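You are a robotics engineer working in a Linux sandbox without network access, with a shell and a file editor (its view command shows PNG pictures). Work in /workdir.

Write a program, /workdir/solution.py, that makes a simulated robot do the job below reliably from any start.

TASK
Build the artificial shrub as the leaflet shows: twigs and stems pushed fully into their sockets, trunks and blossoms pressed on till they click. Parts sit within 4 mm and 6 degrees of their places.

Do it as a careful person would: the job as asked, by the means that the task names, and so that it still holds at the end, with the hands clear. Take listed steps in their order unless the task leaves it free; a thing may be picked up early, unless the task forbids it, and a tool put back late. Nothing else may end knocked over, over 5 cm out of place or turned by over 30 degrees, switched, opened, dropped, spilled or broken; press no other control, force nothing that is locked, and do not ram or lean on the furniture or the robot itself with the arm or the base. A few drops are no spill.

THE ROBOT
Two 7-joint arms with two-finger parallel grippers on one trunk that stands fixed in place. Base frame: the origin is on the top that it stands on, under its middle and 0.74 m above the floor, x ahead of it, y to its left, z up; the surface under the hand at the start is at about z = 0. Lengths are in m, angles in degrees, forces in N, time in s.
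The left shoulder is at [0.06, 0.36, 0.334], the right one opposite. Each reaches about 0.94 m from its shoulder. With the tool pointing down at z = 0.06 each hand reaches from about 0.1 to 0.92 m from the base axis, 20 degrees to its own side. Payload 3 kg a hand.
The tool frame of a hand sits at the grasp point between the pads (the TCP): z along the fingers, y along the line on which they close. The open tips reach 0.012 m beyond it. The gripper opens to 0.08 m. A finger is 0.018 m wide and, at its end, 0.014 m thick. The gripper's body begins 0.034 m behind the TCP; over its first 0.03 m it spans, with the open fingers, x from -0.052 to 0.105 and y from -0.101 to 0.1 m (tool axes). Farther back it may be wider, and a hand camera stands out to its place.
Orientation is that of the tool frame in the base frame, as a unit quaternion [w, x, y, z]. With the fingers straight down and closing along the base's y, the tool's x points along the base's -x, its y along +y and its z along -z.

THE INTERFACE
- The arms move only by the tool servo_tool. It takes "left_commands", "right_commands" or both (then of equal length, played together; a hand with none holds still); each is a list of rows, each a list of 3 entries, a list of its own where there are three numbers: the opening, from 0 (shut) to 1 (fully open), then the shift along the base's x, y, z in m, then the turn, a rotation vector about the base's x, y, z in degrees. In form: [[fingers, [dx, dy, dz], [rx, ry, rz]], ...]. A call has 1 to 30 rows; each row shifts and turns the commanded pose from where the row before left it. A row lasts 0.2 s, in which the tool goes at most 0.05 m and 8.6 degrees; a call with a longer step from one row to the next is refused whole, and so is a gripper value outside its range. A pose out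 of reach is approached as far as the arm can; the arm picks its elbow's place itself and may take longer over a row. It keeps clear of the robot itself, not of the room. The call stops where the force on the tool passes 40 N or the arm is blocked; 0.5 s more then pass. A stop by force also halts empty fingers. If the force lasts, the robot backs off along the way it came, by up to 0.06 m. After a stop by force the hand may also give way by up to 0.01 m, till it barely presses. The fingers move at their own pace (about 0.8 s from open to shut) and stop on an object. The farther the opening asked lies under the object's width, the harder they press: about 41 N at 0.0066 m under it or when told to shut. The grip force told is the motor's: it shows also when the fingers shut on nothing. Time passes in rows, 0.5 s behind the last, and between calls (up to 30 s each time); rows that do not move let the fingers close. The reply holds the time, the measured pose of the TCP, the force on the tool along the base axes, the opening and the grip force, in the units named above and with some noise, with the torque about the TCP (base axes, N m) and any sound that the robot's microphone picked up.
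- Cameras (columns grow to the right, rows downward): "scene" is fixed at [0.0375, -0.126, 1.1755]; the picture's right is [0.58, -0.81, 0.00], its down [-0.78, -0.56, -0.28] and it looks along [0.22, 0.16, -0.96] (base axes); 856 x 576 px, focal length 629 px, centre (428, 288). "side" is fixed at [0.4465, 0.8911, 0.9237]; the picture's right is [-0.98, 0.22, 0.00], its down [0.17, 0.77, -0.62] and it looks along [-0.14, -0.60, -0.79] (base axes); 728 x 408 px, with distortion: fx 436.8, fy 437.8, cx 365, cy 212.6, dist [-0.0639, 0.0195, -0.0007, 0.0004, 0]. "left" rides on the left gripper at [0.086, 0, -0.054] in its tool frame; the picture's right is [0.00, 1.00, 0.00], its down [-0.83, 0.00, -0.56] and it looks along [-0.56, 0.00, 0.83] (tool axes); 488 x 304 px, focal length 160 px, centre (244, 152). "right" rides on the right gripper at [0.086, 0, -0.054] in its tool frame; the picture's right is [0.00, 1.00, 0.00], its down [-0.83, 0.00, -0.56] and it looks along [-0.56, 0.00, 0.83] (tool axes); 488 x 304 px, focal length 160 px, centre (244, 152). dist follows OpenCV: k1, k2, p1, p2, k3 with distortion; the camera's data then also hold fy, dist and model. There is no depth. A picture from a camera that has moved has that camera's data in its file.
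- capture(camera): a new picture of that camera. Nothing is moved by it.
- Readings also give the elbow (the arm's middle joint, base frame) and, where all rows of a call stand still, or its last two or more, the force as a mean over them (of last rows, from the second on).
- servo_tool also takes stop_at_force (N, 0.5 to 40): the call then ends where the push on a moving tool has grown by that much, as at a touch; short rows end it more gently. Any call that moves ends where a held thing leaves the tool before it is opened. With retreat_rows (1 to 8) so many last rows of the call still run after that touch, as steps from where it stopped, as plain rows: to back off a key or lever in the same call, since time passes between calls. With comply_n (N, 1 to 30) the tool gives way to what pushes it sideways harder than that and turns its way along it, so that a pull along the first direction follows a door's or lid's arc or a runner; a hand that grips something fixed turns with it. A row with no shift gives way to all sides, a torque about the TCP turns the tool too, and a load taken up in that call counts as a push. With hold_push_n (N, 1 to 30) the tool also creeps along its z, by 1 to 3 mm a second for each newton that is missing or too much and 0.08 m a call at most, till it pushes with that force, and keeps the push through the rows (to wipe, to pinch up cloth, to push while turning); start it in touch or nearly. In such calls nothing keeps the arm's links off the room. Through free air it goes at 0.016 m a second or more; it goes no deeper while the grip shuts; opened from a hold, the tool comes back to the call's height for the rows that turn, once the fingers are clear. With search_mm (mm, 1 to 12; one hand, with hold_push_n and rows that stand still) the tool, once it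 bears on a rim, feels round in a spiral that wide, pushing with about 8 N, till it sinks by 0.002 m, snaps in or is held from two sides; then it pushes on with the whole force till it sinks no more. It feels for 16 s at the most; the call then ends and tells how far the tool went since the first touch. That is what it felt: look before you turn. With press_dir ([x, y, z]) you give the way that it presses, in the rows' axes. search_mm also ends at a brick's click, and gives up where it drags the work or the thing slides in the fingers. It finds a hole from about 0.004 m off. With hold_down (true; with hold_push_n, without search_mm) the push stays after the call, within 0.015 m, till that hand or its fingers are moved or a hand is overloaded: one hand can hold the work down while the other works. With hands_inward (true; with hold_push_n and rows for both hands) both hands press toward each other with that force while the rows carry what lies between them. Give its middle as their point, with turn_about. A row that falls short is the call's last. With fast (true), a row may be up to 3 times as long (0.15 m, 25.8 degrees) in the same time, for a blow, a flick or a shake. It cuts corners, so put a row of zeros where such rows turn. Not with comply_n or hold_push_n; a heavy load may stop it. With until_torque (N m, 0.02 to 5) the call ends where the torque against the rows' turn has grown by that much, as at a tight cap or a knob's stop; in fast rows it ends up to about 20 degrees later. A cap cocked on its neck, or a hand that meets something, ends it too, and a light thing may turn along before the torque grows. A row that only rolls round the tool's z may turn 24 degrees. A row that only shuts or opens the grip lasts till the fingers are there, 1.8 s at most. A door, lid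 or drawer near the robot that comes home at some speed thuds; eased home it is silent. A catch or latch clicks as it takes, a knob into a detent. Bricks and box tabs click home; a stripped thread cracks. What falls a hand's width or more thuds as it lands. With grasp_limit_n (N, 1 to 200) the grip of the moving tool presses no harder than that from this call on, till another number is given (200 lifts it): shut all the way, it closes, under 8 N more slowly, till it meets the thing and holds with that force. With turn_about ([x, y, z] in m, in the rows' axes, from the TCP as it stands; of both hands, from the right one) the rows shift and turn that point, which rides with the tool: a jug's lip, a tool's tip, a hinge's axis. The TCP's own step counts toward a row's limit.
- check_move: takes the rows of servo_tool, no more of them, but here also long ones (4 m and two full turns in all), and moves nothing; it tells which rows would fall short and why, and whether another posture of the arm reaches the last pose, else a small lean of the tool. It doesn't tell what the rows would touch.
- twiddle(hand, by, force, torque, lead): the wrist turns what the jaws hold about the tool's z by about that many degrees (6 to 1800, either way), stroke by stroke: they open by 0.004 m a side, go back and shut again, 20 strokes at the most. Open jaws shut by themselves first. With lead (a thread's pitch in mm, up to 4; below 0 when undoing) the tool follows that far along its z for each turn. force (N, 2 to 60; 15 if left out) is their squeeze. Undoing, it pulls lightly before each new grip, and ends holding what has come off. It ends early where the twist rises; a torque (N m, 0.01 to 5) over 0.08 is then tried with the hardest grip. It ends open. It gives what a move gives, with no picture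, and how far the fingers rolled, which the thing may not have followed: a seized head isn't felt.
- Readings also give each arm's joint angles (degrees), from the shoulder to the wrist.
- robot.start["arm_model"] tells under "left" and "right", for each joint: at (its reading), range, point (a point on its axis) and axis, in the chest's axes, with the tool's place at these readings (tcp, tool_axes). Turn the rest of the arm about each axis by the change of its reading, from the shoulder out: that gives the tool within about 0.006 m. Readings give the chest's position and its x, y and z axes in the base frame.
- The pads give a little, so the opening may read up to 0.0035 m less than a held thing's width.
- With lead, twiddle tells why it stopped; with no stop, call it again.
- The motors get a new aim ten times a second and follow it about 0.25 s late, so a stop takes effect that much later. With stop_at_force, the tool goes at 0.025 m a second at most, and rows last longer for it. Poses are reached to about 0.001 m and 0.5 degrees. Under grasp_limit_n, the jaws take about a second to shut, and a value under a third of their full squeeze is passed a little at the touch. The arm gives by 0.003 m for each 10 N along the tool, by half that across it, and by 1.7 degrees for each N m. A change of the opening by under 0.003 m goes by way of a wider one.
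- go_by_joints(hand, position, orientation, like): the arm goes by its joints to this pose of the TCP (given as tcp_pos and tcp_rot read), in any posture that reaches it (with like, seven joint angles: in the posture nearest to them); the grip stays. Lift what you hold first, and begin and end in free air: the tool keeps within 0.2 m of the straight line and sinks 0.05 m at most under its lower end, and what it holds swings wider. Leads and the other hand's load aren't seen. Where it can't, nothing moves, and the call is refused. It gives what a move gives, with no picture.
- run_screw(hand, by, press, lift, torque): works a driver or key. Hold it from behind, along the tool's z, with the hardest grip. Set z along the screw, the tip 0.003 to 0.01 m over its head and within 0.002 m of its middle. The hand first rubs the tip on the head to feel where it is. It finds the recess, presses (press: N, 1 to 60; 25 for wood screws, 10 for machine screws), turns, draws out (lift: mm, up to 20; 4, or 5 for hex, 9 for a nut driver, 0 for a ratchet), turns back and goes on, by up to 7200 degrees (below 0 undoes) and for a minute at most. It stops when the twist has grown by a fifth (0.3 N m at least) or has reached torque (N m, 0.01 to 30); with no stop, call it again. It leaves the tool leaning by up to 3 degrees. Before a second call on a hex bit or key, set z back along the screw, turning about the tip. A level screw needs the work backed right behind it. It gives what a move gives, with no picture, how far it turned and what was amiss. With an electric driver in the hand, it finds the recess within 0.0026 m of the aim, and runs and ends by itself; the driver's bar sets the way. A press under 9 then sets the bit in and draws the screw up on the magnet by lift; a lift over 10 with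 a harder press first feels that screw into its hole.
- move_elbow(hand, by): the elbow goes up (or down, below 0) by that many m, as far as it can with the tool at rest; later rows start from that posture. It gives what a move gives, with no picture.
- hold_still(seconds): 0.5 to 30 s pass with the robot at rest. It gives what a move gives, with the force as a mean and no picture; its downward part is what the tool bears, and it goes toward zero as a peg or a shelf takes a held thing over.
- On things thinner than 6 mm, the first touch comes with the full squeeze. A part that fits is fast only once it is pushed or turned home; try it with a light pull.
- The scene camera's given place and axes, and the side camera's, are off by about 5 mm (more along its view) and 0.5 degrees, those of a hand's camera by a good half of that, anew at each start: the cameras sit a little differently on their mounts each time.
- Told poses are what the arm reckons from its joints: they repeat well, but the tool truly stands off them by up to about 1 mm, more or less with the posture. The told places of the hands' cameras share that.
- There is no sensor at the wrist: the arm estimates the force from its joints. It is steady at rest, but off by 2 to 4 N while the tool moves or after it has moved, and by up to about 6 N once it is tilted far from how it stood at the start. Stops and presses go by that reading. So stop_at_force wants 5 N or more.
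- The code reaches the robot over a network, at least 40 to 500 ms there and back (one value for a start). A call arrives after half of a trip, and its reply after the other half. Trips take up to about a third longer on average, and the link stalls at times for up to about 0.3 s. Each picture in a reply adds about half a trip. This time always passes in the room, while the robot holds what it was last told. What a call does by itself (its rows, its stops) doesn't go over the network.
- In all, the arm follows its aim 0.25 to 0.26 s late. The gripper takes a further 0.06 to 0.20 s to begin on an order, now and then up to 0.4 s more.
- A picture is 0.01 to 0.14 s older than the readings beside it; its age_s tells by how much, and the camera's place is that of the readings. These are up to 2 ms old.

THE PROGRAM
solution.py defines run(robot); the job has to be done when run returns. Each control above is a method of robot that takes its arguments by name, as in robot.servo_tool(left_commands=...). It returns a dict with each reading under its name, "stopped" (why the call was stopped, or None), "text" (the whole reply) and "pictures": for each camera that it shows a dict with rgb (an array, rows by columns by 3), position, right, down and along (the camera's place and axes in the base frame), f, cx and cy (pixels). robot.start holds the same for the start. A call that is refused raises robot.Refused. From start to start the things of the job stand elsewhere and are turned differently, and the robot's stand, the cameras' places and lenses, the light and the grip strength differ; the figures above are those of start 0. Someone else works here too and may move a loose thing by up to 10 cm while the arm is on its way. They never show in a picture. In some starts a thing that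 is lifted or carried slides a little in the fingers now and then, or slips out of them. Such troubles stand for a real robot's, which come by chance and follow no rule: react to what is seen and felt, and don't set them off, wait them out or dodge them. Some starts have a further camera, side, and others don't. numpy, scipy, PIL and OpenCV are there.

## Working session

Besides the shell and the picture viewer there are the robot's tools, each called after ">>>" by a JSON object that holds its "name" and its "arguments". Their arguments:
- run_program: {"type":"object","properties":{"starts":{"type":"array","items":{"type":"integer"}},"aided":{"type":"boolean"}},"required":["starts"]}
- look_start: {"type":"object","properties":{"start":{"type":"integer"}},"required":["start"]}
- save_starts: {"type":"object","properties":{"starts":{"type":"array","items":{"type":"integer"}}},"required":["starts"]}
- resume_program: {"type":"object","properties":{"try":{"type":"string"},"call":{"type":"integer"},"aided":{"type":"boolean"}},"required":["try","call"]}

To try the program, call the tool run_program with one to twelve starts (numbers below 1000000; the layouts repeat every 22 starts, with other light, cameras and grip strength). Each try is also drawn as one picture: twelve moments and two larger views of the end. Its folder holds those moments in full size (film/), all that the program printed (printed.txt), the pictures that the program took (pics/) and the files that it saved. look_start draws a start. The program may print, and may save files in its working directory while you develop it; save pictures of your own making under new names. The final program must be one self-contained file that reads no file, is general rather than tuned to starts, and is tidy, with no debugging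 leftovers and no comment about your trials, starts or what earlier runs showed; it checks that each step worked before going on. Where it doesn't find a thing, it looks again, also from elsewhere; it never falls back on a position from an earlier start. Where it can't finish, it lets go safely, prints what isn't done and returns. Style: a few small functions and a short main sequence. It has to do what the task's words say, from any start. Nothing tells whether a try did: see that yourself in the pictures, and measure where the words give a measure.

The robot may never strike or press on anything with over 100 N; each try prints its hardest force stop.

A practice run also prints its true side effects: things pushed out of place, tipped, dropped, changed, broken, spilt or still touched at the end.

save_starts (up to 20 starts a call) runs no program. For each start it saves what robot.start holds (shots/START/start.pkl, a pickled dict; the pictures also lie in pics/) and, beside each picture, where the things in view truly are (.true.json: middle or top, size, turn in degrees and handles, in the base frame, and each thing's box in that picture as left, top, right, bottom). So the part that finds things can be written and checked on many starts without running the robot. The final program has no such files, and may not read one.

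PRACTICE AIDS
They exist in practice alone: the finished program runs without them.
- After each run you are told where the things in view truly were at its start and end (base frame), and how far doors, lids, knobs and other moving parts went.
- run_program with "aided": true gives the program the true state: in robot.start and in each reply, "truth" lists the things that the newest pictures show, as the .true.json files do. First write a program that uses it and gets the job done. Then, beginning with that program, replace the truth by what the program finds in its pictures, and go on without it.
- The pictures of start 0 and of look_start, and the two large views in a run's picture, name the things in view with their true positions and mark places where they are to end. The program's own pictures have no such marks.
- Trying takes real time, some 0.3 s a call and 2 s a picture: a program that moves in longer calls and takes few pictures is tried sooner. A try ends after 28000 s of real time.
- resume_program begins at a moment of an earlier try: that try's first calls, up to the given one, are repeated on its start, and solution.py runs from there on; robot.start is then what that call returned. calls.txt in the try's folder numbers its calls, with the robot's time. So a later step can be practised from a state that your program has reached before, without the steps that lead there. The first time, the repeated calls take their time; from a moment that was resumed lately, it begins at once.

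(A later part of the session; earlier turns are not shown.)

```bash
cd /workdir && cat src/4_* src/5_*
```

```text
# ---------------------------------------------------------------- seeing

# Shares of a thing's outline that have to lie on edges in the pictures.
FAINT, PLAIN, FAIR, CLEAR = 0.15, 0.3, 0.4, 0.55


def ramp(value, low, high):
    return np.clip((value - low) / (high - low), 0, 1)


def sample(image, pixels):
    pixels = np.asarray(pixels, np.float32) - 0.5
    return cv2.remap(np.float32(image), pixels[..., 0], pixels[..., 1], cv2.INTER_LINEAR, borderMode=cv2.BORDER_REPLICATE)


def overlaps(pixels, window):
    return ((pixels.max(-2) > window[0]) & (pixels.min(-2) < window[1])).all(-1)


class View:
    """A picture of a hand's camera, with where the robot was when it was taken."""

    def __init__(self, picture, arm, arms):
        self.arm, self.focal = arm, picture['f']
        self.centre = np.array([picture['cx'], picture['cy']])
        self.tools, self.camera = {a: (a.pose, a.slack) for a in arms}, arm.camera
        self.image = picture['rgb']
        self.size = np.array(self.image.shape[1::-1])
        self.balls = np.vstack([POLE] + [a.all_balls(a.joints) for a in arms])
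        self.colours = None

    def logs(self):
        return np.log(cv2.GaussianBlur(np.float32(self.image), (0, 0), 0.6) + 6)

    def project(self, points):
        """Pixels and depths of points."""
        local = carry(inverse(self.camera.at(self)), points)
        return self.centre + self.focal * local[..., :2] / np.maximum(local[..., 2:], 0.005), local[..., 2]

    def inside(self, pixels, depth):
        return (depth > 0.02) & (pixels > 3).all(-1) & (pixels < self.size - 3).all(-1)

    def table_logs(self):
        """The colours seen where the middle of the table lies."""
        pixels, depth = self.project(np.mgrid[0.15:0.5:0.01, -0.45:0.45:0.01, 0:1].reshape(3, -1).T)
        return self.logs()[tuple(pixels[self.inside(pixels, depth)].astype(int).T[::-1])]

    def colour(self, name):
        """How much each pixel looks like this colour, judged against the grey of the table."""
        if self.colours is None:
            red, green, blue = np.moveaxis(self.logs() - self.arm.grey, 2, 0)
            u, v, light = red - green, blue - green, (red + green + blue) / 3
            warm = ramp(np.minimum(u, -v), 0.04, 0.13)
            green, pink, brown = ramp(-u - 0.35 * v, 0.08, 0.24), ramp(u + v, 0.2, 0.45), warm * ramp(u - 0.2 * light, 0.16, 0.27)
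            colours = {'green': green, 'pink': pink, 'warm': warm, 'grey': 1 - np.max([green, pink, warm], axis=0),
                       'bark': brown - 0.7 * cv2.morphologyEx(brown, cv2.MORPH_OPEN, np.ones((25, 25))),
                       'yellow': ramp(-v, 0.2, 0.5), 'black': ramp(light, -0.3, -2.5),
                       'ink': ramp(cv2.medianBlur(np.uint8(light * 50 + 190), 15) - (light * 50 + 190), 1, 8)}
            self.colours = {key: np.uint8(255 * value) for key, value in colours.items()}
        return self.colours[name] / np.float32(255)

    def robot_pieces(self, window):
        """The outlines of the balls that stand for the robot."""
        rays, radii = self.balls[:, :3] - self.camera.at(self)[:3, 3], self.balls[:, 3] + 0.002
        distance = np.linalg.norm(rays, axis=1)
        side = np.cross(rays, (0.3, 0.5, 0.8))
        axes = np.stack([side, np.cross(rays / distance[:, None], side)], 1) / np.linalg.norm(side, axis=1)[:, None, None]
        widths = radii / np.sqrt(np.maximum(1 - (radii / distance) ** 2, 0.1))
        pixels, depth = self.project(self.balls[:, None, :3] + CIRCLE @ axes * widths[:, None, None])
        shown = overlaps(pixels, window) & (depth.max(1) > 0.02) & (distance > np.maximum(radii, 0.035))
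        return [(distance[i], None, 'hand' if distance[i] < 0.14 else 'arm', None, cv2.convexHull(np.float32(pixels[i]))[:, 0])
                for i in np.flatnonzero(shown)]

    def draw(self, things, window=None):
        """The pieces of the things from far to near, and a double-size map of which one each pixel shows."""
        window = (0, self.size) if window is None else window
        pieces, eye = self.robot_pieces(window), self.camera.at(self)[:3, 3]
        for thing in things:
            points = carry(thing.at(self), CORNERS[thing.kind])
            pixels, depth = self.project(points)
            if not overlaps(pixels, window):
                continue
            distance = np.linalg.norm(points - eye, axis=1)
            for (colour, corners), end in zip(SHAPES[thing.kind], ENDS[thing.kind]):
                own = np.s_[end - len(corners):end]
                if depth[own].min() > 0.012 and corners[:, 2].max() > thing.sunk:
                    hull = cv2.convexHull(pixels[own].astype(np.float32), returnPoints=False)[:, 0]
                    far = distance[own].mean() if thing.kind in PARTS else distance[own].max()
                    pieces.append((far, thing, colour, corners[hull], pixels[own][hull]))
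        pieces.sort(key=lambda piece: -piece[0])
        labels = np.full(2 * self.size[::-1], -1, np.int16)
        for i, piece in enumerate(pieces):
            cv2.fillConvexPoly(labels, np.round(piece[4] * 16 - 4).astype(np.int32), i, shift=3)
        return pieces, labels

    def outlines(self, wanted, things):
        """For each wanted thing, its visible outline: points in its frame, normals in the picture, and colours."""
        pixels, depth = self.project(np.vstack([carry(thing.at(self), CORNERS[thing.kind]) for thing in wanted]))
        pixels = pixels[self.inside(pixels, depth)]
        if not len(pixels):
            return []
        pieces, labels = self.draw(things, (pixels.min(0) - 9, pixels.max(0) + 9))
        colours = np.array([piece[2] for piece in pieces] + ['table'])
        found = {}
        for i, (_, thing, colour, corners, pixels) in enumerate(pieces):
            if thing not in wanted:
                continue
            sides = np.roll(pixels, -1, 0) - pixels
            lengths = np.linalg.norm(sides, axis=1) + 1e-9
            at = np.interp(np.arange(0.7, lengths.sum(), 1.5), np.r_[0, lengths.cumsum()], np.arange(len(sides) + 1))
            side, part = at.astype(int), at[:, None] % 1
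            points = corners[side] + part * (np.roll(corners, -1, 0) - corners)[side]
            normals = (sides[:, ::-1] * (1, -1) / lengths[:, None])[side]
            where, depth = self.project(carry(thing.at(self), points))
            shown = self.inside(where, depth)
            within, beyond, farther = (labels[tuple(((where + d * normals) * 2 * shown[:, None]).astype(int).T[::-1])]
                                       for d in (-0.7, 0.7, 1.8))
            shown &= (colours[within] == colour) & (beyond < i)
            for label in (beyond, farther):
                shown &= (colours[label] != colour) & (colours[label] != 'hand')
            found.setdefault((thing, colour), []).append(np.c_[points, normals][shown])
        return [(thing, colour, np.vstack(rows)) for (thing, colour), rows in found.items() if sum(map(len, rows))]

    def edges(self, pixels, normals, colour, reach):
        """How far along each normal the edge of a patch of this colour lies, and how plain it is."""
        offsets = np.arange(-reach - 2, reach + 2.1, 0.5)
        lines = pixels[:, None] + offsets[:, None] * normals[:, None]
        aside = 0.7 * normals[:, None, ::-1] * (1, -1)
        values = np.mean(np.split(sample(self.image, np.vstack([lines + aside, lines - aside])), 2), axis=0)
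        alike = sample(self.colour('warm' if colour in ('brown', 'wood') else colour), lines)
        step = values[:, 5:-3] - values[:, 3:-5]
        contrast = np.linalg.norm(step, axis=2)
        score = contrast / (values[:, :-8] + values[:, 8:] + 50).mean(2)
        score *= (0.15 + alike[:, 1:-7]) * (1.3 - alike[:, 7:-1]) * np.exp(-0.5 * (offsets[4:-4] / reach) ** 2)
        if colour in ('brown', 'green', 'black'):
            score *= np.where(step.sum(2) > 0, 1, 0.3)
        peak = (contrast[:, 1:-1] >= contrast[:, :-2]) & (contrast[:, 1:-1] > contrast[:, 2:])
        score = score[:, 1:-1] * peak
        row, best = np.arange(len(score)), score.argmax(1)
        before, top, after = (contrast[row, best + k] for k in range(3))
        fraction = np.clip((before - after) / (before - 2 * top + after - 1e-6) / 2, -0.5, 0.5)
        return offsets[5:-5][best] + fraction / 2, ramp(score[row, best], 0.02, 0.16)


def fit(views, wanted, things, free, reaches=(6, 4, 3, 2, 2), with_slack=True):
    """Move the free frames till the outlines of the wanted things lie on the edges in the views.

    free gives, for each frame, how far it may be off along and about its own axes, in mm and degrees.
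    Returns the share of the outline that has an edge on it.
    """
    slacks = {slack: (0.5, 0.1) for view in views for _, slack in view.tools.values() if with_slack}
    free = {**slacks, **free}
    spread = np.concatenate([np.r_[np.ones(3) * mm / 1000, np.ones(3) * np.radians(deg)] for mm, deg in free.values()])
    slots = {frame: np.s_[6 * i:6 * i + 6] for i, frame in enumerate(free)}
    moved = np.concatenate([np.zeros(6) if f.home is None else twist_of(inverse(f.home) @ f.local) for f in free]) / spread
    for reach in reaches:
        rows, misses, weights = [np.empty((0, len(spread)))], [[]], [[]]
        for view in views:
            eye = view.camera.at(view)
            for thing, colour, outline in view.outlines(wanted, things):
                points, normals = carry(thing.at(view), outline[:, :3]), outline[:, 3:]
                pixels, depth = view.project(points)
                miss, weight = view.edges(pixels, normals, colour, reach)
                slope = np.c_[normals * view.focal, -(normals * (pixels - view.centre)).sum(1)] / depth[:, None] @ eye[:3, :3].T
                row = np.zeros((len(points), len(spread)))
                for sign, start in ((1, thing), (-1, view.camera)):
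                    for frame, pose in start.chain(view):
                        if frame in slots:
                            row[:, slots[frame]] += sign * np.hstack([slope @ pose[:3, :3],
                                                                      np.cross(points - pose[:3, 3], slope) @ pose[:3, :3]])
                rows.append(row * spread)
                misses.append(miss)
                weights.append(weight)
        rows, misses, weights = np.vstack(rows), np.concatenate(misses), np.concatenate(weights)
        step = np.zeros(len(spread))
        for width in (2, 1, 0.5, 0.35):
            weighted = rows.T * weights / (1 + ((misses - rows @ step) / (width * reach)) ** 2) ** 2
            normal = weighted @ rows + np.eye(len(spread))
            step = np.linalg.solve(normal, weighted @ misses - moved)
        moved += step
        for frame, slot in slots.items():
            twist = (step * spread)[slot]
            frame.local = frame.local @ shift(*twist[:3]) @ turn(twist[3:], np.degrees(1))
    return (weights * (np.abs(misses - rows @ step) < 0.9)).sum() / (len(weights) + 20)


def settle(views, thing, things, guesses=(), spread=(4, 6), enough=CLEAR):
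    """Fit a thing from its own pose, and while that is poor from each guess and from around the best.

    Returns the share of its outline that the views bear out.
    """
    def attempt(local):
        thing.local = local
        return fit(views, thing.with_riders(things), things, {thing: spread}, (4, 3, 2), with_slack=False), thing.local

    def best():
        return max(tried, key=lambda result: result[0] + 0.05 * (result is tried[0]))

    tried = [attempt(thing.local)]
    tried += (attempt(guess) for guess in guesses if best()[0] < enough)
    middle = shift(*CLOUDS[thing.kind].mean(0))
    for scale in np.linspace(0, 1, 4):
        if 0.1 < best()[0] < CLEAR:
            move, spin = RANDOM.normal(0, scale, (2, 3))
            tried.append(attempt(best()[1] @ middle @ shift(*move * spread[0] / 2000) @ turn(spin, spread[1]) @ inverse(middle)))
    log('    settle', thing.kind, np.round([t[0] for t in tried], 2))  #dbg
    share, thing.local = best()
    return share


def spins_of(thing):
    """The poses that a thing would have if it were turned about its axis."""
    return [thing.local @ turn(Z, spin) for spin in (20, -20, 40, -40, 60, -60, 80, -80)]


# ---------------------------------------------------------------- finding

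CHANNELS = 'green', 'bark', 'pink', 'warm', 'ink'
TABLE = np.array([(-0.04, -0.8, -0.004), (0.7, 0.8, 0.172)])
STOCK = {'planter': 1, 'twig': 4, 'ring': 1, 'stem': 3, 'blossom': 3, 'twig block': 1, 'stem block': 1,
         'trunk block': 1, 'lower': 1, 'upper': 1, 'leaflet': 1}
USUAL_SCORE = {'planter': 0.75, 'twig': 0.42, 'ring': 0.75, 'stem': 0.45, 'blossom': 0.7, 'twig block': 0.75,
               'stem block': 0.75, 'trunk block': 0.75, 'lower': 0.48, 'upper': 0.52, 'leaflet': 0.35}
LOOK_ALIKES = {'twig': [turn(Z, 90) @ shift(z=z) for z in (-0.018, 0.018)], 'stem': [turn(Z, 90)], 'lower': [turn(Z, 90)],
               'blossom': [shift(z=0.036) @ DOWN]}


def template(kind):
    """Points on a thing and beside it, with the channel that each is looked up in and its weight."""
    channel_of = {'green': 0, 'brown': 3 if kind == 'planter' else 1, 'pink': 2, 'wood': 3, 'ink': 4}
    pieces = [(fill(corners, 0.004), channel_of[colour]) for colour, corners in SHAPES[kind] if colour in channel_of]
    body = np.vstack([np.c_[points, np.full(len(points), channel)] for points, channel in pieces])
    if kind == 'blossom':
        body = body[body[:, 3] == 2]
    on = RANDOM.permutation(body)[:240]
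    beside = body[RANDOM.integers(len(body), size=8000)]
    beside[:, :2] += 0.014 * CIRCLE[RANDOM.integers(12, size=8000)]
    beside = beside[cKDTree(body[:, :3]).query(beside[:, :3])[0] > 0.009][:160]
    weights = np.r_[np.full(len(on), 1 / len(on)), np.full(len(beside), -1 / len(beside))]
    return np.vstack([on, beside])[:, :3], np.vstack([on, beside])[:, 3].astype(int), weights


TEMPLATES = {kind: template(kind) for kind in SHAPES}


class Volume:
    """How much each place in a box looks like each colour, in all the views in which nothing known hides it."""
    STEP = 0.004

    def __init__(self, views, known):
        self.views, self.known = views, list(known)
        self.origin, self.size = TABLE[0], np.round((TABLE[1] - TABLE[0]) / self.STEP).astype(int)
        sums, seen = np.zeros((2, *self.size[::-1], 3), np.float32), np.zeros((*self.size[::-1], 1), np.uint8)
        for view in views:
            pieces, labels = view.draw(known)
            tops = [carry(thing.at(view), corners)[:, 2].max() if thing else 1 for _, thing, _, corners, _ in pieces]
            cover = cv2.dilate(np.float32(tops + [-1])[labels[::2, ::2]], np.ones((3, 3)))
            layers = [np.log(view.colour(name) * 0.85 + 0.15) for name in CHANNELS] + [cover]
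            images = cv2.merge(layers[:3]), cv2.merge(layers[3:])
            lens = np.c_[np.diag((view.focal, view.focal, 0))[:, :2], (*view.centre - 0.5, 1), 0 * Z]
            matrix = lens @ inverse(view.camera.at(view)) @ shift(*self.origin) @ np.diag((self.STEP,) * 3 + (1,))
            depth = matrix[2, 0] * np.arange(self.size[0]) + matrix[2, 1] * np.arange(self.size[1])[:, None]
            for k in range(self.size[2]):
                plane = np.c_[matrix[:, :2], matrix[:, 3] + k * matrix[:, 2]]
                cuts = [cv2.warpPerspective(image, plane, self.size[:2], flags=cv2.INTER_LINEAR | cv2.WARP_INVERSE_MAP,
                                            borderValue=(0, 0, 1)) for image in images]
                shown = np.uint8((depth + plane[2, 2] > 0.03) & (cuts[1][..., 2] < self.origin[2] + k * self.STEP))
                for total, cut in zip(sums[:, k], cuts):
                    cv2.accumulate(cut, total, shown)
                seen[k, ..., 0] += shown
        self.values = np.empty((*self.size[::-1], len(CHANNELS)), np.float16)
        for k, count in enumerate(seen):
            logs = (np.dstack(sums[:, k])[..., :len(CHANNELS)] - 0.6) / (count + 0.3)
            self.values[k] = np.where(count > 1, (np.exp(logs) - 0.15) / 0.85, 0)
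        for thing in known:
            self.erase(thing)

    def cells(self, points):
        index = np.clip(((points - self.origin) / self.STEP + 0.5).astype(int), 0, self.size - 1)
        return index[..., 2], index[..., 1], index[..., 0]

    def erase(self, thing):
        """Take out what a thing accounts for."""
        around = thin_out(thing.cloud(), self.STEP)[:, None] + np.mgrid[-1:2, -1:2, -1:2].reshape(3, -1).T * 0.006
        self.values[self.cells(around)] = 0

    def best_shift(self, things):
        """The shift over the table after which these things together fit best."""
        ways = np.mgrid[-0.12:0.12:self.STEP, -0.12:0.12:self.STEP, 0:1].reshape(3, -1).T
        return shift(*ways[sum(self.score(t.kind, t.at()[:3, :3], t.at()[:3, 3] + ways) for t in things).argmax()])

    def score(self, kind, turns, places):
        """How well the kind of thing fits at each of these poses."""
        points, channels, weights = TEMPLATES[kind]
        turns = np.broadcast_to(turns, (*places.shape, 3)).reshape(-1, 3, 3)
        batches = zip(*(np.array_split(values, len(turns) // 100 + 1) for values in (turns, places.reshape(-1, 1, 3))))
        return np.concatenate([self.values[(*self.cells(points @ np.swapaxes(r, 1, 2) + p), channels)] @ weights
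                               for r, p in batches]).reshape(places.shape[:-1])

    def search(self, kind, count=16000):
        """Different poses in which a kind of thing fits well and could rest on something, the best first, and its score."""
        def rest(turns, places, highest):
            """Move each pose to rest on the table or at most so high over it. Returns the scores, less for odd poses."""
            lowest = (turns[..., 2, :] @ corners.T).min(-1) + places[..., 2]
            places[..., 2] += np.clip(lowest, 0, highest) - lowest
            return self.score(kind, turns, places) - 0.03 * tumbles - 1.5 * np.clip(lowest, 0, highest)

        points, channels, weights = TEMPLATES[kind]
        main = np.bincount(channels[weights > 0]).argmax()
        anchors = points[(channels == main) & (weights > 0)]
        corners = thin_out(CORNERS[kind][ConvexHull(CORNERS[kind], qhull_options='QJ').vertices], 0.004)
        middle, highest = anchors.mean(0), 0.07 * (kind in PARTS)
        hot = np.argwhere(self.values[..., main] > 0.4)[:, ::-1] * self.STEP + self.origin
        if not len(hot):
            return [], 0
        tumbles = (np.arange(count) % 4 > 0) & (kind in PARTS)
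        turns = np.where(tumbles[:, None, None], Rotation.random(count, RANDOM).as_matrix(), about(Z, RANDOM.uniform(0, 7, count)))
        places = RANDOM.choice(hot, count) - np.einsum('nij,nj->ni', turns, RANDOM.choice(anchors, count))
        scores = rest(turns, places, highest * (np.arange(count) % 3 == 0))
        for step, scale in enumerate(np.geomspace(1, 0.08, 22)):
            keep = best_unlike(kind, turns, places + turns @ middle, scores, max(int(280 * 0.87 ** step), 36))
            turns, places, scores, tumbles = turns[keep], places[keep], scores[keep], tumbles[keep]
            noise = RANDOM.normal(0, scale, (2, 12, len(keep), 3))
            spins = noise[0] * np.where(tumbles[:, None], 0.3, Z * (0.4 if kind in PARTS else 0.12))
            new_turns = Rotation.from_rotvec(spins.reshape(-1, 3)).as_matrix().reshape(12, -1, 3, 3) @ turns
            new_places = places + (turns - new_turns) @ middle + noise[1] * 0.008
            new_scores = rest(new_turns, new_places, highest)
            best = new_scores.argmax(0), np.arange(len(keep))
            better = new_scores[best] > scores
            for old, new in ((turns, new_turns), (places, new_places), (scores, new_scores)):
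                old[better] = new[best][better]
        poses = np.tile(np.eye(4), (len(scores), 1, 1))
        poses[:, :3, :3], poses[:, :3, 3] = turns, places
        return [poses[i] for i in np.argsort(-scores) if scores[i] > 0.35 * USUAL_SCORE[kind]], scores.max()

    def confirm(self, kind, poses):
        """The thing at that one of the poses that the edges in the views bear out best, and its share."""
        tried = []
        for thing in (Thing(kind, pose) for pose in poses):
            views, things = nearest(self.views, thing), self.known + [thing]
            share = fit(views, [thing], things, {thing: (4, 6)}, (4, 3, 2), with_slack=False)
            tried.append((share * self.is_new(thing), thing, views, things))
            if tried[-1][0] > CLEAR:
                break
        log('   confirm', kind, np.round([t[0] for t in tried], 2))  #dbg
        _, thing, views, things = max(tried, key=lambda result: result[0])
        if kind == 'ring' and thing.local[2, 2] < 0:
            thing.local = thing.local @ shift(z=0.0136) @ DOWN
        share = settle(views, thing, things, [thing.local @ change for change in LOOK_ALIKES.get(kind, ())], enough=1)
        return thing, share * self.is_new(thing)

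    def is_new(self, thing):
        return all(np.linalg.norm(thing.middle() - other.middle()) > 0.014 for other in self.known)

    def pick_out(self, kinds, least_share):
        """Things of these kinds, the best fitting first."""
        found, best, kinds = [], {}, list(kinds)
        while kinds:
            best.update({kind: self.search(kind) for kind in dict.fromkeys(kinds) if kind not in best})
            kind = max(best, key=lambda k: best[k][1] / USUAL_SCORE[k])
            poses, score = best.pop(kind)
            if poses and kind in PARTS:
                thing, share = self.confirm(kind, poses)
            elif poses:
                thing, share = Thing(kind, poses[0]), score > 0.6 * USUAL_SCORE[kind]
            if not poses or share < least_share:
                kinds = [k for k in kinds if k != kind]
                continue
            kinds.remove(kind)
            found.append(thing)
            self.known.append(thing)
            self.erase(thing)
            best = {k: (p, s) for k, (p, s) in best.items() if not p or self.score(k, p[0][:3, :3], p[0][:3, 3]) > s - 0.02}
        return found


def best_unlike(kind, turns, middles, scores, count):
    """Indices of the best scoring poses, leaving out those that are much like a better one, or too many at one place."""
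    marks = [middles / 0.015, turns[..., 2] / 0.4]
    if kind not in SQUAT:
        marks.append((turns[..., :, None, 0] * turns[..., None, :, 0]).reshape(-1, 9) / 0.5)
    marks, order, kept = np.hstack(marks), np.argsort(-scores)[:4000], []
    while len(order) and len(kept) < count:
        kept.append(order[0])
        is_crowded = (np.linalg.norm(middles[kept] - middles[kept[-1]], axis=1) < 0.04).sum() >= count / 4
        order = order[np.linalg.norm(marks[order] - marks[kept[-1]], axis=1) > 1]
        order = order[np.linalg.norm(middles[order] - middles[kept[-1]], axis=1) >= 0.04 * is_crowded]
    return kept


def nearest(views, thing, count=6):
    """The views that show a thing from nearest by."""
    middle = thing.middle()
    showing = [view for view in views if view.inside(*view.project(middle))]
    return sorted(showing, key=lambda view: np.linalg.norm(view.camera.at(view)[:3, 3] - middle))[:count]
```

```bash
cd /workdir && cat src/6_* src/7_* dev/hooks.py
```

```text
# ---------------------------------------------------------------- looking round

PARK = np.array([-80.0, -20, 0, 115, 0, 85, 0])
SURVEY = (0.55, 0.1), (0.36, 0.1), (0.17, 0.1), (0.36, 0.34), (0.55, 0.34), (0.55, 0.58), (0.36, 0.58), (0.17, 0.62)
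ABOVE_ALL = 0.265
DIRECTIONS = np.array([(turn(Z, heading) @ turn(Y, -rise))[:3, 0] for rise in (48, 60, 72, 84) for heading in range(0, 360, 20)])
# How far a thing may be off, in mm and degrees: one that stands on the table, one that only slides on it, one in its seat.
STANDING = (4, 4, 0.01), (0.001, 0.001, 4)
SLIDING = (4, 4, 0.01), (0.001, 0.001, 0.2)
SEATED = (0.5, 0.5, 1), (3, 3, 5)


def aimed(eye, target, roll):
    """Pose of a camera at the eye that looks at the target."""
    along = unit(target - eye)
    right = unit(np.cross(along, Z + 0.001 * X))
    pose = shift(*eye)
    pose[:3, :3] = np.c_[right, np.cross(along, right), along]
    return pose @ turn(Z, roll)


def turn_to_slot(planter, views):
    """Turn the planter till its slot runs the way that the edges on the boss do, and covers the dark patch there."""
    def light(pose):
        slot = carry(pose, fill(SLOT, 0.001))[None]
        return sum(sample(view.logs(), view.project(slot)[0]).mean() for view in views)

    grid, vote = np.mgrid[-0.012:0.012:0.00025, -0.012:0.012:0.00025], 0
    top = carry(planter.at(), np.dstack([*grid, np.full(grid[0].shape, SLOT[0, 2])]))
    for view in views:
        patch = cv2.GaussianBlur(sample(np.exp(view.logs()), view.project(top)[0]).mean(2), (0, 0), 2)
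        slopes = np.dstack(np.gradient(patch))[np.hypot(*grid) < 0.009] @ (1, 1j)
        accord = np.average(np.exp(4j * np.angle(slopes)), weights=abs(slopes) ** 2 + 1e-9)
        vote += accord * abs(accord) ** 5
    planter.local = min((planter.local @ turn(Z, np.degrees(np.angle(vote)) / 4 + spin) for spin in (0, 90)), key=light)
    log('slot', np.degrees(np.arctan2(*planter.local[1::-1, 0])))  #dbg


class Cell:
    """The robot and all that it knows of the things on its table."""

    def __init__(self, robot):
        self.robot, self.things, self.views, self.cleared = robot, [], [], False
        self.arms = [Arm(robot, 'left'), Arm(robot, 'right')]

    def other(self, arm):
        return self.arms[arm is self.arms[0]]

    def all(self, kind):
        return [thing for thing in self.things if thing.kind == kind]

    def planter(self):
        return self.all('planter')[0]

    def loose(self, *kinds):
        return [thing for thing in self.things if thing.kind in kinds and not thing.parent]

    def parts_near(self, thing, reach):
        """The other loose parts round a thing, the nearest first."""
        distances = {part: np.linalg.norm(part.middle() - thing.middle()) for part in self.loose(*PARTS) if part is not thing}
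        return [part for part in sorted(distances, key=distances.get) if distances[part] < reach]

    def missing(self, kinds):
        return [kind for kind in kinds for _ in range(STOCK[kind] - len(self.all(kind)))]

    def obstacles(self, arm, without=(), also=(), floor=0.0, dared=0.0, other_stays=False):
        """What the arm has to keep clear of. The other arm counts as parked, unless it stays or holds something."""
        other = self.other(arm)
        clouds = [thing.cloud(padded=not dared) for thing in self.things if thing not in (*without, arm.load)]
        clouds += [thing.cloud() for thing in also]
        balls = other.all_balls(other.joints if other_stays or other.load else PARK, berth=BERTH - 0.004)
        return Obstacles(np.vstack(clouds + [-Z]), np.vstack([POLE + (0, 0, 0, 0.009), balls]), floor, dared)

    def snap(self, arm):
        reply = self.robot.capture(camera=arm.name)
        view = View(reply['pictures'][arm.name], arm, self.arms)
        keep(self, view, reply)  #dbg
        return view

    def park(self, arm):
        """Fold an empty arm out of the way. Its hand keeps up, clear of what may have fallen on the table."""
        if not arm.load and np.abs(arm.joints - PARK).max() > 12:
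            balls = placed(arm.pose, arm.own_balls())
            floor = np.clip((balls[:, 2] - balls[:, 3]).min() - 0.03, 0, 0.12) if self.things else ABOVE_ALL
            arm.travel(PARK, self.obstacles(arm, floor=floor, other_stays=True))

    def look_from(self, arm, eyes, target, obstacles, dip=14):
        """A view of the target from the first of the eyes that the hand's camera gets to, or None."""
        patience = 4
        for eye in eyes:
            poses = [aimed(eye, target, roll) @ turn(X, -dip) @ inverse(arm.camera.local) for roll in range(0, 360, 45)]
            plan = cheapest(arm.plan([pose], arm.own_balls(), obstacles, 0.012) for pose in poses) if patience else None
            if plan:
                try:
                    arm.travel(plan.posture, obstacles, effort=300)
                    return self.snap(arm)
                except NoWay:
                    log('  look: no way')  #dbg
                    patience -= 1
        return None

    def look_round(self, target, distance):
        """Views of a place from above and from different sides, by each hand."""
        views = []
        for arm in self.arms[::-1]:
            self.park(self.other(arm))
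            obstacles, directions = self.obstacles(arm), DIRECTIONS
            for _ in range(3):
                directions = sorted(directions, key=lambda d: angle(d, arm.camera.at()[:3, 3] - target))
                views.append(self.look_from(arm, [target + distance * d for d in directions], target, obstacles))
                directions = [d for d in directions if angle(d, arm.camera.at()[:3, 3] - target) > 45]
        return list(filter(None, views))

    def fly_over(self):
        """Views of the whole table from above, each time from somewhat different places."""
        self.views, stray = [], 0.05 if self.things else 0.02
        for arm in self.arms:
            if not self.things:
                arm.glide(shift(z=max(ABOVE_ALL + 0.095 - arm.pose[2, 3], 0)) @ arm.pose)
            elif arm.pose[2, 3] < ABOVE_ALL + 0.095:
                self.park(arm)
        for arm in self.arms:
            self.park(self.other(arm))
            side, views, obstacles = np.sign(arm.shoulder[1]), [], self.obstacles(arm, floor=ABOVE_ALL)
            for x, y in SURVEY[::int(side)] + RANDOM.uniform(-stray, stray, (len(SURVEY), 2)):
                target = np.array([0.6 * x + 0.13, side * (0.7 * y + 0.1), 0])
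                views.append(self.look_from(arm, [np.array([x, side * y, z]) for z in (0.41, 0.5)], target, obstacles, 0))
            if not any(views):
                raise Trouble(f'the {arm.name} hand gets no view of the table')
            self.views += filter(None, views)
            arm.grey = np.median(np.vstack([view.table_logs() for view in views if view]), axis=0)

    def find(self, *kinds, least_share=CLEAR):
        if self.missing(kinds):
            self.things += Volume(self.views, self.things).pick_out(self.missing(kinds), least_share)

    def find_planter(self):
        """Find the planter. If it was moved, what is built on it has moved along."""
        if not self.all('planter'):
            self.find('planter')
            if not self.all('planter'):
                raise Trouble('the planter is not to be seen')
            return self.calibrate(self.views, (7, 5, 4, 3, 2))
        planter = self.planter()
        if settle(nearest(self.views, planter), planter, self.things, spread=SLIDING) < FAIR:
            moved = Volume(self.views, []).best_shift(planter.with_riders(self.things)) @ planter.local
            settle(nearest(self.views, planter), planter, self.things, [moved @ turn(Z, spin) for spin in (0, 15, -15, 30, -30)], STANDING)

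    def calibrate(self, views, reaches):
        """Find how the cameras sit on the hands, from how the things look in the views."""
        free = {thing: STANDING if thing.stands() else (3, 5) for thing in self.loose(*STOCK) if thing.kind != 'leaflet'}
        share = fit(views, list(free), self.things, {**free, **{arm.camera: (5, 0.4) for arm in self.arms}}, reaches)
        log('calibrated %.2f' % share, *[(arm.camera.local[:3, 3] * 1000).round(1) for arm in self.arms])  #dbg

    def check_seats(self):
        """Note which parts have come out of their seats, in part or altogether."""
        for thing in [thing for thing in self.things if thing.seat]:
            before = thing.local
            share = settle(nearest(self.views, thing), thing, self.things, spins_of(thing) * (thing.kind in LEAFY), SEATED)
            log('  seat', thing.kind, '%.2f' % share, (twist_of(inverse(thing.home) @ thing.local) * ([1000] * 3 + [57] * 3)).round(1))  #dbg
            if share > CLEAR and thing.kind in LEAFY and not thing.is_home() and thing.with_riders(self.things) == [thing]:
                thing.loosen()
            elif share < PLAIN and thing in self.things and (strays := Volume(self.views, self.things).pick_out([thing.kind], FAIR)):
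                self.things = [other for other in self.things if other not in thing.with_riders(self.things)] + strays
            elif share < CLEAR or thing.kind not in LEAFY:
                thing.local = before

    def survey(self):
        """Look over the table: check what is known, and find what is not."""
        self.fly_over()
        self.find_planter()
        for thing in self.loose(*STOCK.keys() - {'planter', 'leaflet'}):
            if settle(nearest(self.views, thing), thing, self.things, spread=STANDING if thing.stands() else (4, 6)) < CLEAR:
                self.things.remove(thing)
        self.check_seats()
        for least_share in (CLEAR, FAIR, FAIR):
            self.find('twig', 'ring', 'stem', 'blossom', least_share=least_share)
            self.find('twig block', 'stem block', 'trunk block', 'lower', 'upper', 'leaflet', least_share=least_share)
        if open_seats(self.things, 'lower'):
            planter = self.planter()
            close = self.look_round(carry(planter.at(), SLOT.mean(0)), 0.17)
            self.calibrate(self.views + close, (3, 2, 2))
            turn_to_slot(planter, close)


# ---------------------------------------------------------------- planning

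Grasp = namedtuple('Grasp', 'pose width cost')
Pick = namedtuple('Pick', 'cost thing arm grasp posture seat', defaults=[None])
ALL_ROUND, ACROSS, ALONG, DIAGONAL = range(0, 360, 15), (0, 180), (90, 270), range(45, 360, 90)
ASKEW = [heading + off for heading in ALONG for off in (15, -15, 30, -30)]
# Where each part may be held: the height, how far the TCP stays short of the axis, the headings, and the width there.
# By its top a part can be put in. Held askew it is only carried; held by its foot it is passed to the other hand.
HANDLES = {
    'top': {'ring': [(0.018, 0, ALL_ROUND, 0.055)],
            'lower': [(0.095, 0, ALONG, 0.0206)],
            'twig': [(0.133, 0, ALONG, 0.0235), (0.145, 0, DIAGONAL, 0.023)],
            'upper': [(0.07, 0, ALL_ROUND, 0.015), (0.074, 0.005, ALL_ROUND, 0.015), (0.072, 0.008, ALONG, 0.015)],
            'stem': [(0.081, 0, ALL_ROUND, 0.01), (0.081, 0.005, ALL_ROUND, 0.01)],
            'blossom': [(0.019, 0, ALL_ROUND, 0.044), (0.017, 0.007, ALL_ROUND, 0.044)]},
    'askew': {'lower': [(0.097, 0, ASKEW, 0.0255)], 'twig': [(0.145, 0, DIAGONAL, 0.023)]},
    'foot': {'lower': [(0.025, 0.004, ALL_ROUND, 0.023), (0.01, 0.004, ACROSS, 0.008), (0.01, 0.004, ALONG, 0.013)],
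             'twig': [(0.032, 0.004, ALL_ROUND, 0.012), (0.038, 0.007, ALL_ROUND, 0.012)],
             'upper': [(0.004, 0.005, ALONG, 0.013), (0.004, 0.005, ACROSS, 0.008), (0.026, 0.005, ALL_ROUND, 0.018)],
             'stem': [(0.032, 0.005, ALL_ROUND, 0.012), (0.035, 0.007, ALL_ROUND, 0.012)],
             'blossom': [(0.001, 0.004, ALL_ROUND, 0.023)]}}
# The handles with the tilts of the hand against the part's axis, in the order in which they are tried.
BY_TOP = [('top', tilts) for tilts in ((0, 15), (30,), (45,), (60,))]
ANYHOW = BY_TOP + [('askew', (0, 15, 30, 45, 60)), ('foot', (90, 105, 120)), ('foot', (135, 150, 165, 180)),
                   ('top', (75, 90)), ('foot', (45, 60, 75)), ('askew', (75, 90))]
EXTRA_OPENING, APPROACH, RUN_UP, MARGIN = 0.02, 0.055, 0.03, 0.003


def backed(pose, distance):
    return pose @ shift(z=-distance)


def bulk(kind, pose):
    """How wide the part is where the fingers pass on their way to this grasp."""
    x, y, z = carry(inverse(pose), CLOUDS[kind]).T
    return 2 * abs(y[(abs(x) < 0.0105) & (z < 0.0125)]).max()


@functools.cache
def grasp_families(kind, end, tilts):
    """The grasps at this end of a part with the hand tilted so, in families that are alike at the seat."""
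    families = {}
    for rank, (height, short, headings, width) in enumerate(HANDLES[end].get(kind, ())):
        def pose_at(heading, tilt):
            return backed(shift(z=height) @ turn(Z, heading) @ DOWN @ turn(Y, tilt), short)

        balls, handle = hand_balls(width), bulk(kind, pose_at(headings[0], 0)) if end == 'top' else width
        for heading, tilt in itertools.product(headings, {*tilts, *np.negative(tilts)} - {-180}):
            pose = pose_at(heading, tilt)
            body = placed(pose, balls[balls[:, 2] < -0.03])
            foot_in_sight = end != 'top' or abs(inverse(pose)[0, 3]) < 0.1
            if foot_in_sight and bulk(kind, pose) < handle + 0.004 and gap_between(body, part_balls(kind)) > -0.002:
                key = rank, tilt, heading % 180 * (kind in KEYED and end == 'top')
                hidden = max(np.sin(np.radians(tilt + 32)) * (-1 if end == 'foot' else 1) - 0.75, 0)
                families.setdefault(key, []).append(Grasp(pose, width, abs(tilt) / 50 * (end != 'foot') + 10 * hidden + rank))
    return list(families.values())


def way_up(thing):
    """The shift that frees a part from where it stands."""
    pose = thing.at()
    in_hole = thing.sunk or pose[2, 3] > 0.004 and pose[2, 2] > 0.9
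    return shift(*(0.028 * pose[:3, 2] if in_hole else 0.012 * Z))


def best_pick(arm, thing, family, obstacles):
    """The best way to take a part with a grasp of this family, or None."""
    tools = thing.at() @ np.array([grasp.pose for grasp in family])
    balls, picks = hand_balls(family[0].width + EXTRA_OPENING), []
    room = obstacles.gap(placed(tools, balls))
    for i in np.argsort(-room + RANDOM.uniform(0, 0.004, len(tools))):
        tool, grasp = tools[i], family[i]
        if len(picks) == 4 or room[i] < MARGIN or any(a is arm and np.abs(g.pose - grasp.pose).max() < 0.2 for a, g in thing.tried):
            continue
        away = backed(way_up(thing) @ tool, APPROACH)
        plan = arm.plan([backed(tool, APPROACH), tool, way_up(thing) @ tool, away], balls, obstacles, MARGIN)
        if plan and obstacles.gap(placed(away @ inverse(grasp.pose), part_balls(thing.kind))) > 0:
            picks.append(Pick(plan.cost + grasp.cost, thing, arm, grasp, plan.posture))
    return cheapest(picks)


def easiest_pick(cell, thing, tiers, arms=None, without=(), **options):
    """A way to take a part with a grasp of the first tier that has one, or None."""
    obstacles = {arm: cell.obstacles(arm, [thing, *without], **options) for arm in arms or cell.arms}
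    picks = (cheapest(best_pick(arm, thing, family, obstacles[arm]) for arm in obstacles
                      for family in grasp_families(thing.kind, *tier)) for tier in tiers)
    return next(filter(None, picks), None)


def place_plan(arm, kind, seat, grasp, obstacles, margin=MARGIN):
    """The best way to put a part that is held so into its seat, tagged with the part's spin, or None."""
    depth, balls, plans = JOINTS[kind].depth, hand_balls(grasp.width + EXTRA_OPENING), []
    for spin in ACROSS if kind in KEYED else ALL_ROUND:
        poses = [seat.at() @ turn(Z, spin) @ shift(z=z) @ grasp.pose for z in (depth + RUN_UP, depth, 0)]
        plans.append(arm.plan(poses + [backed(poses[-1], APPROACH)], balls, obstacles, margin - 0.003 * (kind == 'ring'), spin))
    return cheapest(plans)


def seat_for(cell, arm):
    """The hardest of the open seats that the load can be brought to as it is held, or None."""
    grasp, obstacles = Grasp(inverse(arm.held()), arm.width, 0), cell.obstacles(arm)
    plans = {seat: place_plan(arm, arm.load.kind, seat, grasp, obstacles) for seat in open_seats(cell.things, arm.load.kind)}
    return max(filter(plans.get, plans), key=lambda seat: plans[seat].cost, default=None)


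def choose(cell, things, tiers=BY_TOP):
    """The pick and seat for the next step, with the hand as little tilted as can be.

    Where there is a choice of parts, the hardest seat comes first.
    """
    kind = things[0].kind
    seats, found = open_seats(cell.things, kind), []
    obstacles = {(arm, thing): cell.obstacles(arm, [thing]) for arm in cell.arms for thing in things}
    for tier in tiers:
        options = {seat: [] for seat in seats}
        for arm, family in itertools.product(cell.arms, grasp_families(kind, *tier) if seats else ()):
            pick = cheapest(best_pick(arm, thing, family, obstacles[arm, thing]) for thing in things)
            for seat in seats if pick else ():
                if plan := place_plan(arm, kind, seat, pick.grasp, obstacles[arm, pick.thing]):
                    options[seat].append(pick._replace(cost=pick.cost + plan.cost, seat=seat))
        found += [cheapest(options[seat]) for seat in seats if options[seat]]
        seats = [seat for seat in seats if not options[seat]]
    return max(found, key=lambda pick: pick.cost, default=None)


def is_hemmed_in(cell, thing):
    """Whether a loose part will be hard to get at beside the shrub when its turn comes."""
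    kinds = PARTS[:PARTS.index(thing.kind) + 1]
    ghosts = [Thing(ghost.kind, ghost.at() @ turn(Z, spin) @ np.diag((1.2, 1.2, 1.1, 1)))
              for ghost in yet_to_come(cell.things) if ghost.kind in kinds for spin in (0, 45, 90)]
    then = dict(without=cell.loose(*kinds), also=ghosts)
    if easiest_pick(cell, thing, BY_TOP[:2], **then):
        return False
    return bool(easiest_pick(cell, thing, BY_TOP[:2])) or not easiest_pick(cell, thing, BY_TOP[2:], **then)


def any_pick(cell, thing, without=()):
    """Any way to take a part, if need be closer by the robot's body than usual."""
    picks = (easiest_pick(cell, thing, ANYHOW, without=without, dared=dared) for dared in (0, 0.005, 0.012))
    return next(filter(None, picks), None)


def in_the_way(cell, thing):
    """A neighbour that has to go before this part can be taken, or None."""
    near = cell.parts_near(thing, 0.25)
    if near and any_pick(cell, thing, near):
        return next((near[i] for i in range(len(near)) if any_pick(cell, thing, near[:i + 1])), None)
    return None


def free_spots(cell, arm):
    """Places on the table within the arm's reach that have room round them, the best first."""
    middle = cell.planter().at()[:3, 3]
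    spots = np.mgrid[0.12:0.6:0.03, -0.48:0.5:0.03].reshape(2, -1).T + (0, middle[1])
    points = np.vstack([thing.cloud() for thing in cell.things + yet_to_come(cell.things) if thing is not arm.load])
    room = cKDTree(points[:, :2]).query(spots)[0]
    for foot in [a.shoulder for a in cell.arms] + [POLE[0]]:
        room = np.minimum(room, np.linalg.norm(spots - foot[:2], axis=1) - 0.13)
    merit = np.minimum(room, 0.11) - 0.1 * np.linalg.norm(spots - middle[:2], axis=1) - 0.2 * np.maximum(0.3 - spots[:, 0], 0)
    return [spots[i] for i in np.argsort(-merit) if room[i] > 0.05 and np.linalg.norm(spots[i] - arm.shoulder[:2]) < 0.85]


def aside_plans(cell, arm):
    """Ways to set the load down on the table, tagged with the tool's pose: upright, else with the hand pointing down."""
    obstacles, spots, balls = cell.obstacles(arm), free_spots(cell, arm), hand_balls(arm.width + EXTRA_OPENING)
    lowest = min(carry(DOWN @ arm.held(), CORNERS[arm.load.kind])[:, 2].min(), -0.016)
    for tool, spot in itertools.product((inverse(arm.held()), shift(z=-lowest) @ DOWN), spots):
        tools = [shift(*spot) @ turn(Z, spin) @ tool for spin in ALL_ROUND[::2]]
        if plan := cheapest(arm.plan([shift(z=RUN_UP) @ t, t, backed(t, APPROACH)], balls, obstacles, MARGIN, t) for t in tools):
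            yield plan


def offer_plans(cell, arm):
    """Ways to hold the load out toward the other arm, high over the table, the best first."""
    obstacles, side = cell.obstacles(arm), np.sign(arm.shoulder[1])
    poses = [shift(0.42, 0, 0.42) @ turn(X, side * lean) @ turn(Z, spin) for lean in (50, 90) for spin in ALL_ROUND[::3]]
    plans = [arm.plan([pose @ inverse(arm.held())], arm.own_balls(), obstacles, 0.03) for pose in poses]
    return sorted(filter(None, plans), key=lambda plan: plan.cost)


# ---- development hooks
import os, io, base64, zlib
KIND2={**KIND,**{k:k for k in('twig block','stem block','trunk block','leaflet')}}
STATE={'n':0,'truth':[],'calls':0,'ck':0}
class Counter:
    def __init__(s,robot): s.r=robot; s.start=robot.start; s.Refused=robot.Refused
    def __getattr__(s,name):
        f=getattr(s.r,name)
        def g(**k):
            rep=f(**k); STATE['calls']+=1; STATE['clock']=rep.get('clock',STATE.get('clock',0))
            t=extra_text(rep)
            if name!='capture' and name!='check_move' and ('heard' in t or rep.get('stopped') or 'reach' in t): log('      reply',name,t[:200])
            return rep
        return g
def keep(cell,view,reply):
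    view.truth=reply.get('truth',[]); STATE['truth']=view.truth; STATE['last']=view; STATE['n']+=1; view.n=STATE['n']
def true_of(thing,truth):
    c=thing.at()[:3,3]+thing.at()[:3,2]*HEIGHT.get(thing.kind,0)/2
    t=min((t for t in truth if KIND2.get(t['name'])==thing.kind),key=lambda t:np.linalg.norm(t['centre']-c),default=None)
    return '' if not t else '%s err %s tilt %.0f/%d'%(thing.kind,((c-t['centre'])*1000).round(1),angle(thing.at()[:3,2],Z),t['tilt'])
def overlay2(v,wanted,things,centre,half=50,k=4):
    c=v.project(centre)[0]; o=np.round(np.clip(c,0,v.size)-half); M=np.array([[k,0,-k*(o[0]-.5)-.5],[0,k,-k*(o[1]-.5)-.5]])
    im=cv2.warpAffine((255*(v.image[...,::-1]/255)**.55).astype(np.uint8),M,(2*half*k,)*2,flags=cv2.INTER_CUBIC)
    for th,col,ol in v.outlines(wanted,things):
        for p in v.project(carry(th.at(v),ol[:,:3]))[0]: cv2.circle(im,tuple(((p-o)*k).astype(int)),1,(255,255,0) if th is wanted[0] else (0,255,255),-1)
    return im
def check(cell,thing,tag,views=None,host=None):
    views=(views or [STATE['last']])[-2:]; truth=[t for v in views for t in v.truth]
    if truth: log('      ',tag,true_of(thing,truth),'|',true_of(host,truth) if host else '')
    ims=[overlay2(v,[thing]+([host] if host else []),cell.things,thing.at(v)[:3,3]+thing.at(v)[:3,2]*(.012 if host else HEIGHT[thing.kind]/2),*((50,4) if host else(100,2))) for v in views]
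    cv2.imwrite('v%03d_%s.jpg'%(STATE['n'],thing.kind),np.hstack(ims))
def state_of(cell):
    grips=[a.grip for a in cell.arms]
    ix=lambda p:None if p is None else ('arm',grips.index(p)) if p in grips else cell.things.index(p)
    return dict(things=[(t.kind,t.local,ix(t.parent),t.sunk,t.seat and [i for i,s in enumerate(JOINTS[t.kind][1]) if s is t.seat.local][0],t.home,t.moves) for t in cell.things],cleared=cell.cleared,
        arms=[(a.camera.local,a.grey,a.opening) for a in cell.arms],model=cell.robot.start['arm_model'],chest=cell.robot.start['chest position'],calls=STATE['calls'],n=STATE['n'],ck=STATE['ck'],joints=[a.joints for a in cell.arms])
def checkpoint(cell):
    STATE['ck']+=1; pickle.dump(state_of(cell),open('ck%02d.pkl'%STATE['ck'],'wb')); log('CHECKPOINT',STATE['ck'],'call',STATE['calls'])
    if STATE['ck']==1: log('things',len(cell.things),'missing',cell.missing(STOCK))
RESUME=None
def restore(robot):
    robot=Counter(robot)
    if not RESUME: return Cell(robot)
    return rebuild(robot,pickle.loads(zlib.decompress(base64.b64decode(RESUME))))
def rebuild(robot,S):
    pic=dict(position=[0,0,0],right=X,down=Y,along=Z)
    robot.start={**robot.start,'arm_model':S['model'],'chest position':S['chest'],'pictures':dict(left=pic,right=pic)}; cell=Cell(robot); STATE.update(calls=S['calls'],n=S['n'],ck=S['ck']-1)
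    for a,(c,g,o) in zip(cell.arms,S['arms']): a.camera.local,a.grey,a.opening=c,g,o
    cell.things=[Thing(k,l) for k,l,*_ in S['things']]
    cell.cleared=S['cleared']; cell.survey=lambda:delattr(cell,'survey')
    for t,(k,l,p,sunk,seat,home,moves) in zip(cell.things,S['things']):
        t.parent=None if p is None else cell.arms[p[1]].grip if isinstance(p,tuple) else cell.things[p]; t.sunk,t.home,t.moves=sunk,home,moves
        if isinstance(p,tuple): cell.arms[p[1]].load=t
        if seat is not None: t.seat=Frame(JOINTS[k][1][seat],t.parent)
    return cell
import builtins
def log(*a):
    with open('log.txt','a') as f: builtins.print('%4.0f #%d'%(STATE.get('clock',0),STATE['calls']),*a,file=f)
def print(*a): log(*a); builtins.print(*a)
def dump_views(cell,views,name):
    V=[dict(png=cv2.imencode('.png',v.image.astype(np.uint8))[1],arm=v.arm.name,f=v.focal,c=v.centre,balls=v.balls,tools={a.name:p for a,(p,s) in v.tools.items()},truth=v.truth) for v in views]
    pickle.dump((state_of(cell),V),open(name,'wb'))
_fly=Cell.fly_over
def _fly2(s):
    _fly(s); STATE['sv']=STATE.get('sv',0)+1; dump_views(s,s.views,'sv%02d.pkl'%STATE['sv']); log('SURVEY',STATE['sv'],len(s.views),'views')
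Cell.fly_over=_fly2
```

```bash
cd /workdir && cat dev/x2.py; cat dev/ed.py; cat dev/drop0.py; cat dev/aid.py; ls runs | tail -20
```

```text
# experiment: setting stems down
def tr(cell,arm,thing):
    cell.snap(arm); return true_of(thing,STATE['truth'])
def aside2(cell,arm,variant):
    thing=arm.load; plan=next(aside_plans(cell,arm))
    arm.travel(plan.posture, cell.obstacles(arm))
    arm.glide(shift(z=RUN_UP - 0.005) @ plan.tag)
    arm.servo((plan.tag[2, 3] - 0.001 - arm.pose[2, 3]) * Z, rows=12, stop_at_force=8)
    lag=arm.lag()*1000
    if variant: arm.servo(-arm.lag())
    z0=arm.pose[:3,3].copy(); a=tr(cell,arm,thing); thing.tried=[]
    thing.loosen(); arm.load=None; arm.set_fingers(arm.width+EXTRA_OPENING); b=tr(cell,arm,thing); z1=arm.pose[:3,3].copy()
    arm.glide(backed(arm.at(), APPROACH), 0.015); c=tr(cell,arm,thing)
    log('SET lag',lag.round(1),'spring',((z1-z0)*1000).round(1),'|',a,'|',b,'|',c)
    look_at_loose(cell,[STATE['last']],thing)
def run(robot):
    cell=restore(robot); cell.look_round=lambda *a:cell.views[:4]; cell.survey(); g=np.random.default_rng(int(1e4*abs(cell.arms[0].camera.local[1,3])*100))
    for k in range(24):
        try:
            ts=[t for t in cell.loose('stem') if t.stands()]
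            if not ts:
                move_on(cell,cell.loose('stem')[0]); continue
            t=ts[g.integers(len(ts))]; tilt=(15,30)[k//2%2]; variant=k%2
            fams=[f for f in grasp_families('stem','top',(tilt,)) if f[0].pose[2,0]<0]
            pick=cheapest(best_pick(arm,t,f,cell.obstacles(arm,[t])) for arm in cell.arms for f in fams[:1])
            if not pick: continue
            pick_up(cell,pick); T=pick.grasp.pose; log('TRIAL',tilt,variant,'heading %.0f'%(np.degrees(np.arctan2(T[1,1],T[0,1]))%90)); aside2(cell,pick.arm,variant)
        except Trouble as e:
            log('TROUBLE',e); empty_hands(cell); cell.survey()
def sub(path,*pairs):
    path='/workdir/src/'+[f for f in __import__('os').listdir('/workdir/src') if f.startswith(str(path))][0]
    s=open(path).read()
    for a,b in pairs:
        if isinstance(a,tuple): a=s[s.index(a[0]):s.index(a[1],s.index(a[0]))]
        assert s.count(a)==1,(path,a,s.count(a))
        s=s.replace(a,b)
    open(path,'w').write(s)
# dataset: drop one part of each kind, then survey
def run(robot):
    cell=restore(robot); cell.survey(); g=np.random.default_rng(int(1e4*abs(cell.arms[0].camera.local[1,3])*100))
    for kind in PARTS+('twig','blossom'):
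        try:
            ts=cell.loose(kind); pick=ts and easiest_pick(cell,ts[g.integers(len(ts))],BY_TOP[:3])
            if not pick: continue
            pick_up(cell,pick); arm=pick.arm; ob=cell.obstacles(arm)
            for _ in range(60):
                T=shift(g.uniform(.2,.5),cell.all('planter')[0].local[1,3]+g.uniform(-.4,.4),g.uniform(.12,.3))@turn(Z,g.uniform(0,360))@turn(Y,g.uniform(0,50))@inverse(arm.held())
                p=arm.plan([T],arm.own_balls(),ob,.03)
                if p: break
            arm.travel(p.posture,ob); t=arm.load; log('DROP',kind,t.at()[:3,3]); arm.set_fingers(.08); cell.things.remove(t); arm.load=None
            arm.glide(shift(z=.1)@arm.at())
        except Trouble as t: print(t); empty_hands(cell)
    for _ in range(2):
        cell.fly_over()
# ---- development aids
import time, pickle
np.set_printoptions(precision=4,suppress=True,linewidth=200)
KIND={'green moss ring':'ring','leafy twig':'twig','flower stem':'stem','long lower trunk':'lower','short upper trunk':'upper','pink camellia blossom':'blossom','weighted white planter':'planter'}
HEIGHT={'ring':.016,'twig':.152,'stem':.089,'lower':.106,'upper':.08,'blossom':.029,'planter':.08}
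def true_things(truth):
    out=[]
    for t in truth:
        if t['name'] in KIND:
            k=KIND[t['name']]; th=Thing(k,shift(*t['centre'])@turn(Z,t['yaw'])@shift(z=-HEIGHT[k]/2)); th.t=t; out.append(th)
    return out
def true_extra(truth):
    pts=[]
    for t in truth:
        T=shift(t['centre'][0],t['centre'][1],0)@turn(Z,t['yaw'])
        if t['name']=='leaflet':
            g=np.mgrid[-.21:.211:.01,0:1.01:.03].reshape(2,-1).T
            pts.append(carry(T,np.c_[g[:,0],-.0965+.15*g[:,1],.265*g[:,1]]))
        if 'block' in t['name']:
            s=t['size']; g=np.mgrid[-s[0]/2:s[0]/2+.001:.005,-s[1]/2:s[1]/2+.001:.005].reshape(2,-1).T
            pts.append(carry(T,np.c_[g,np.full(len(g),s[2])]))
    return pts
def extra_text(rep):
    return ' | '.join(l for l in rep['text'].split('\n') if not l.startswith(('left_','right_','chest','clock','right joints','left joints')))[:300]
Thing.pose=property(lambda s:s.at())
T0=time.time()
def log(*a): print('%4.0f'%(time.time()-T0),*a,flush=True)
044_start71
044_start72
044_start75
044_start76
044_start77
045_start76
046_start76
047_start76
048_start76
049_start76
050_start76
051_start76
052_start1
052_start10
052_start19
052_start5
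053_start10
054_start10
055_start10
056_start10
```

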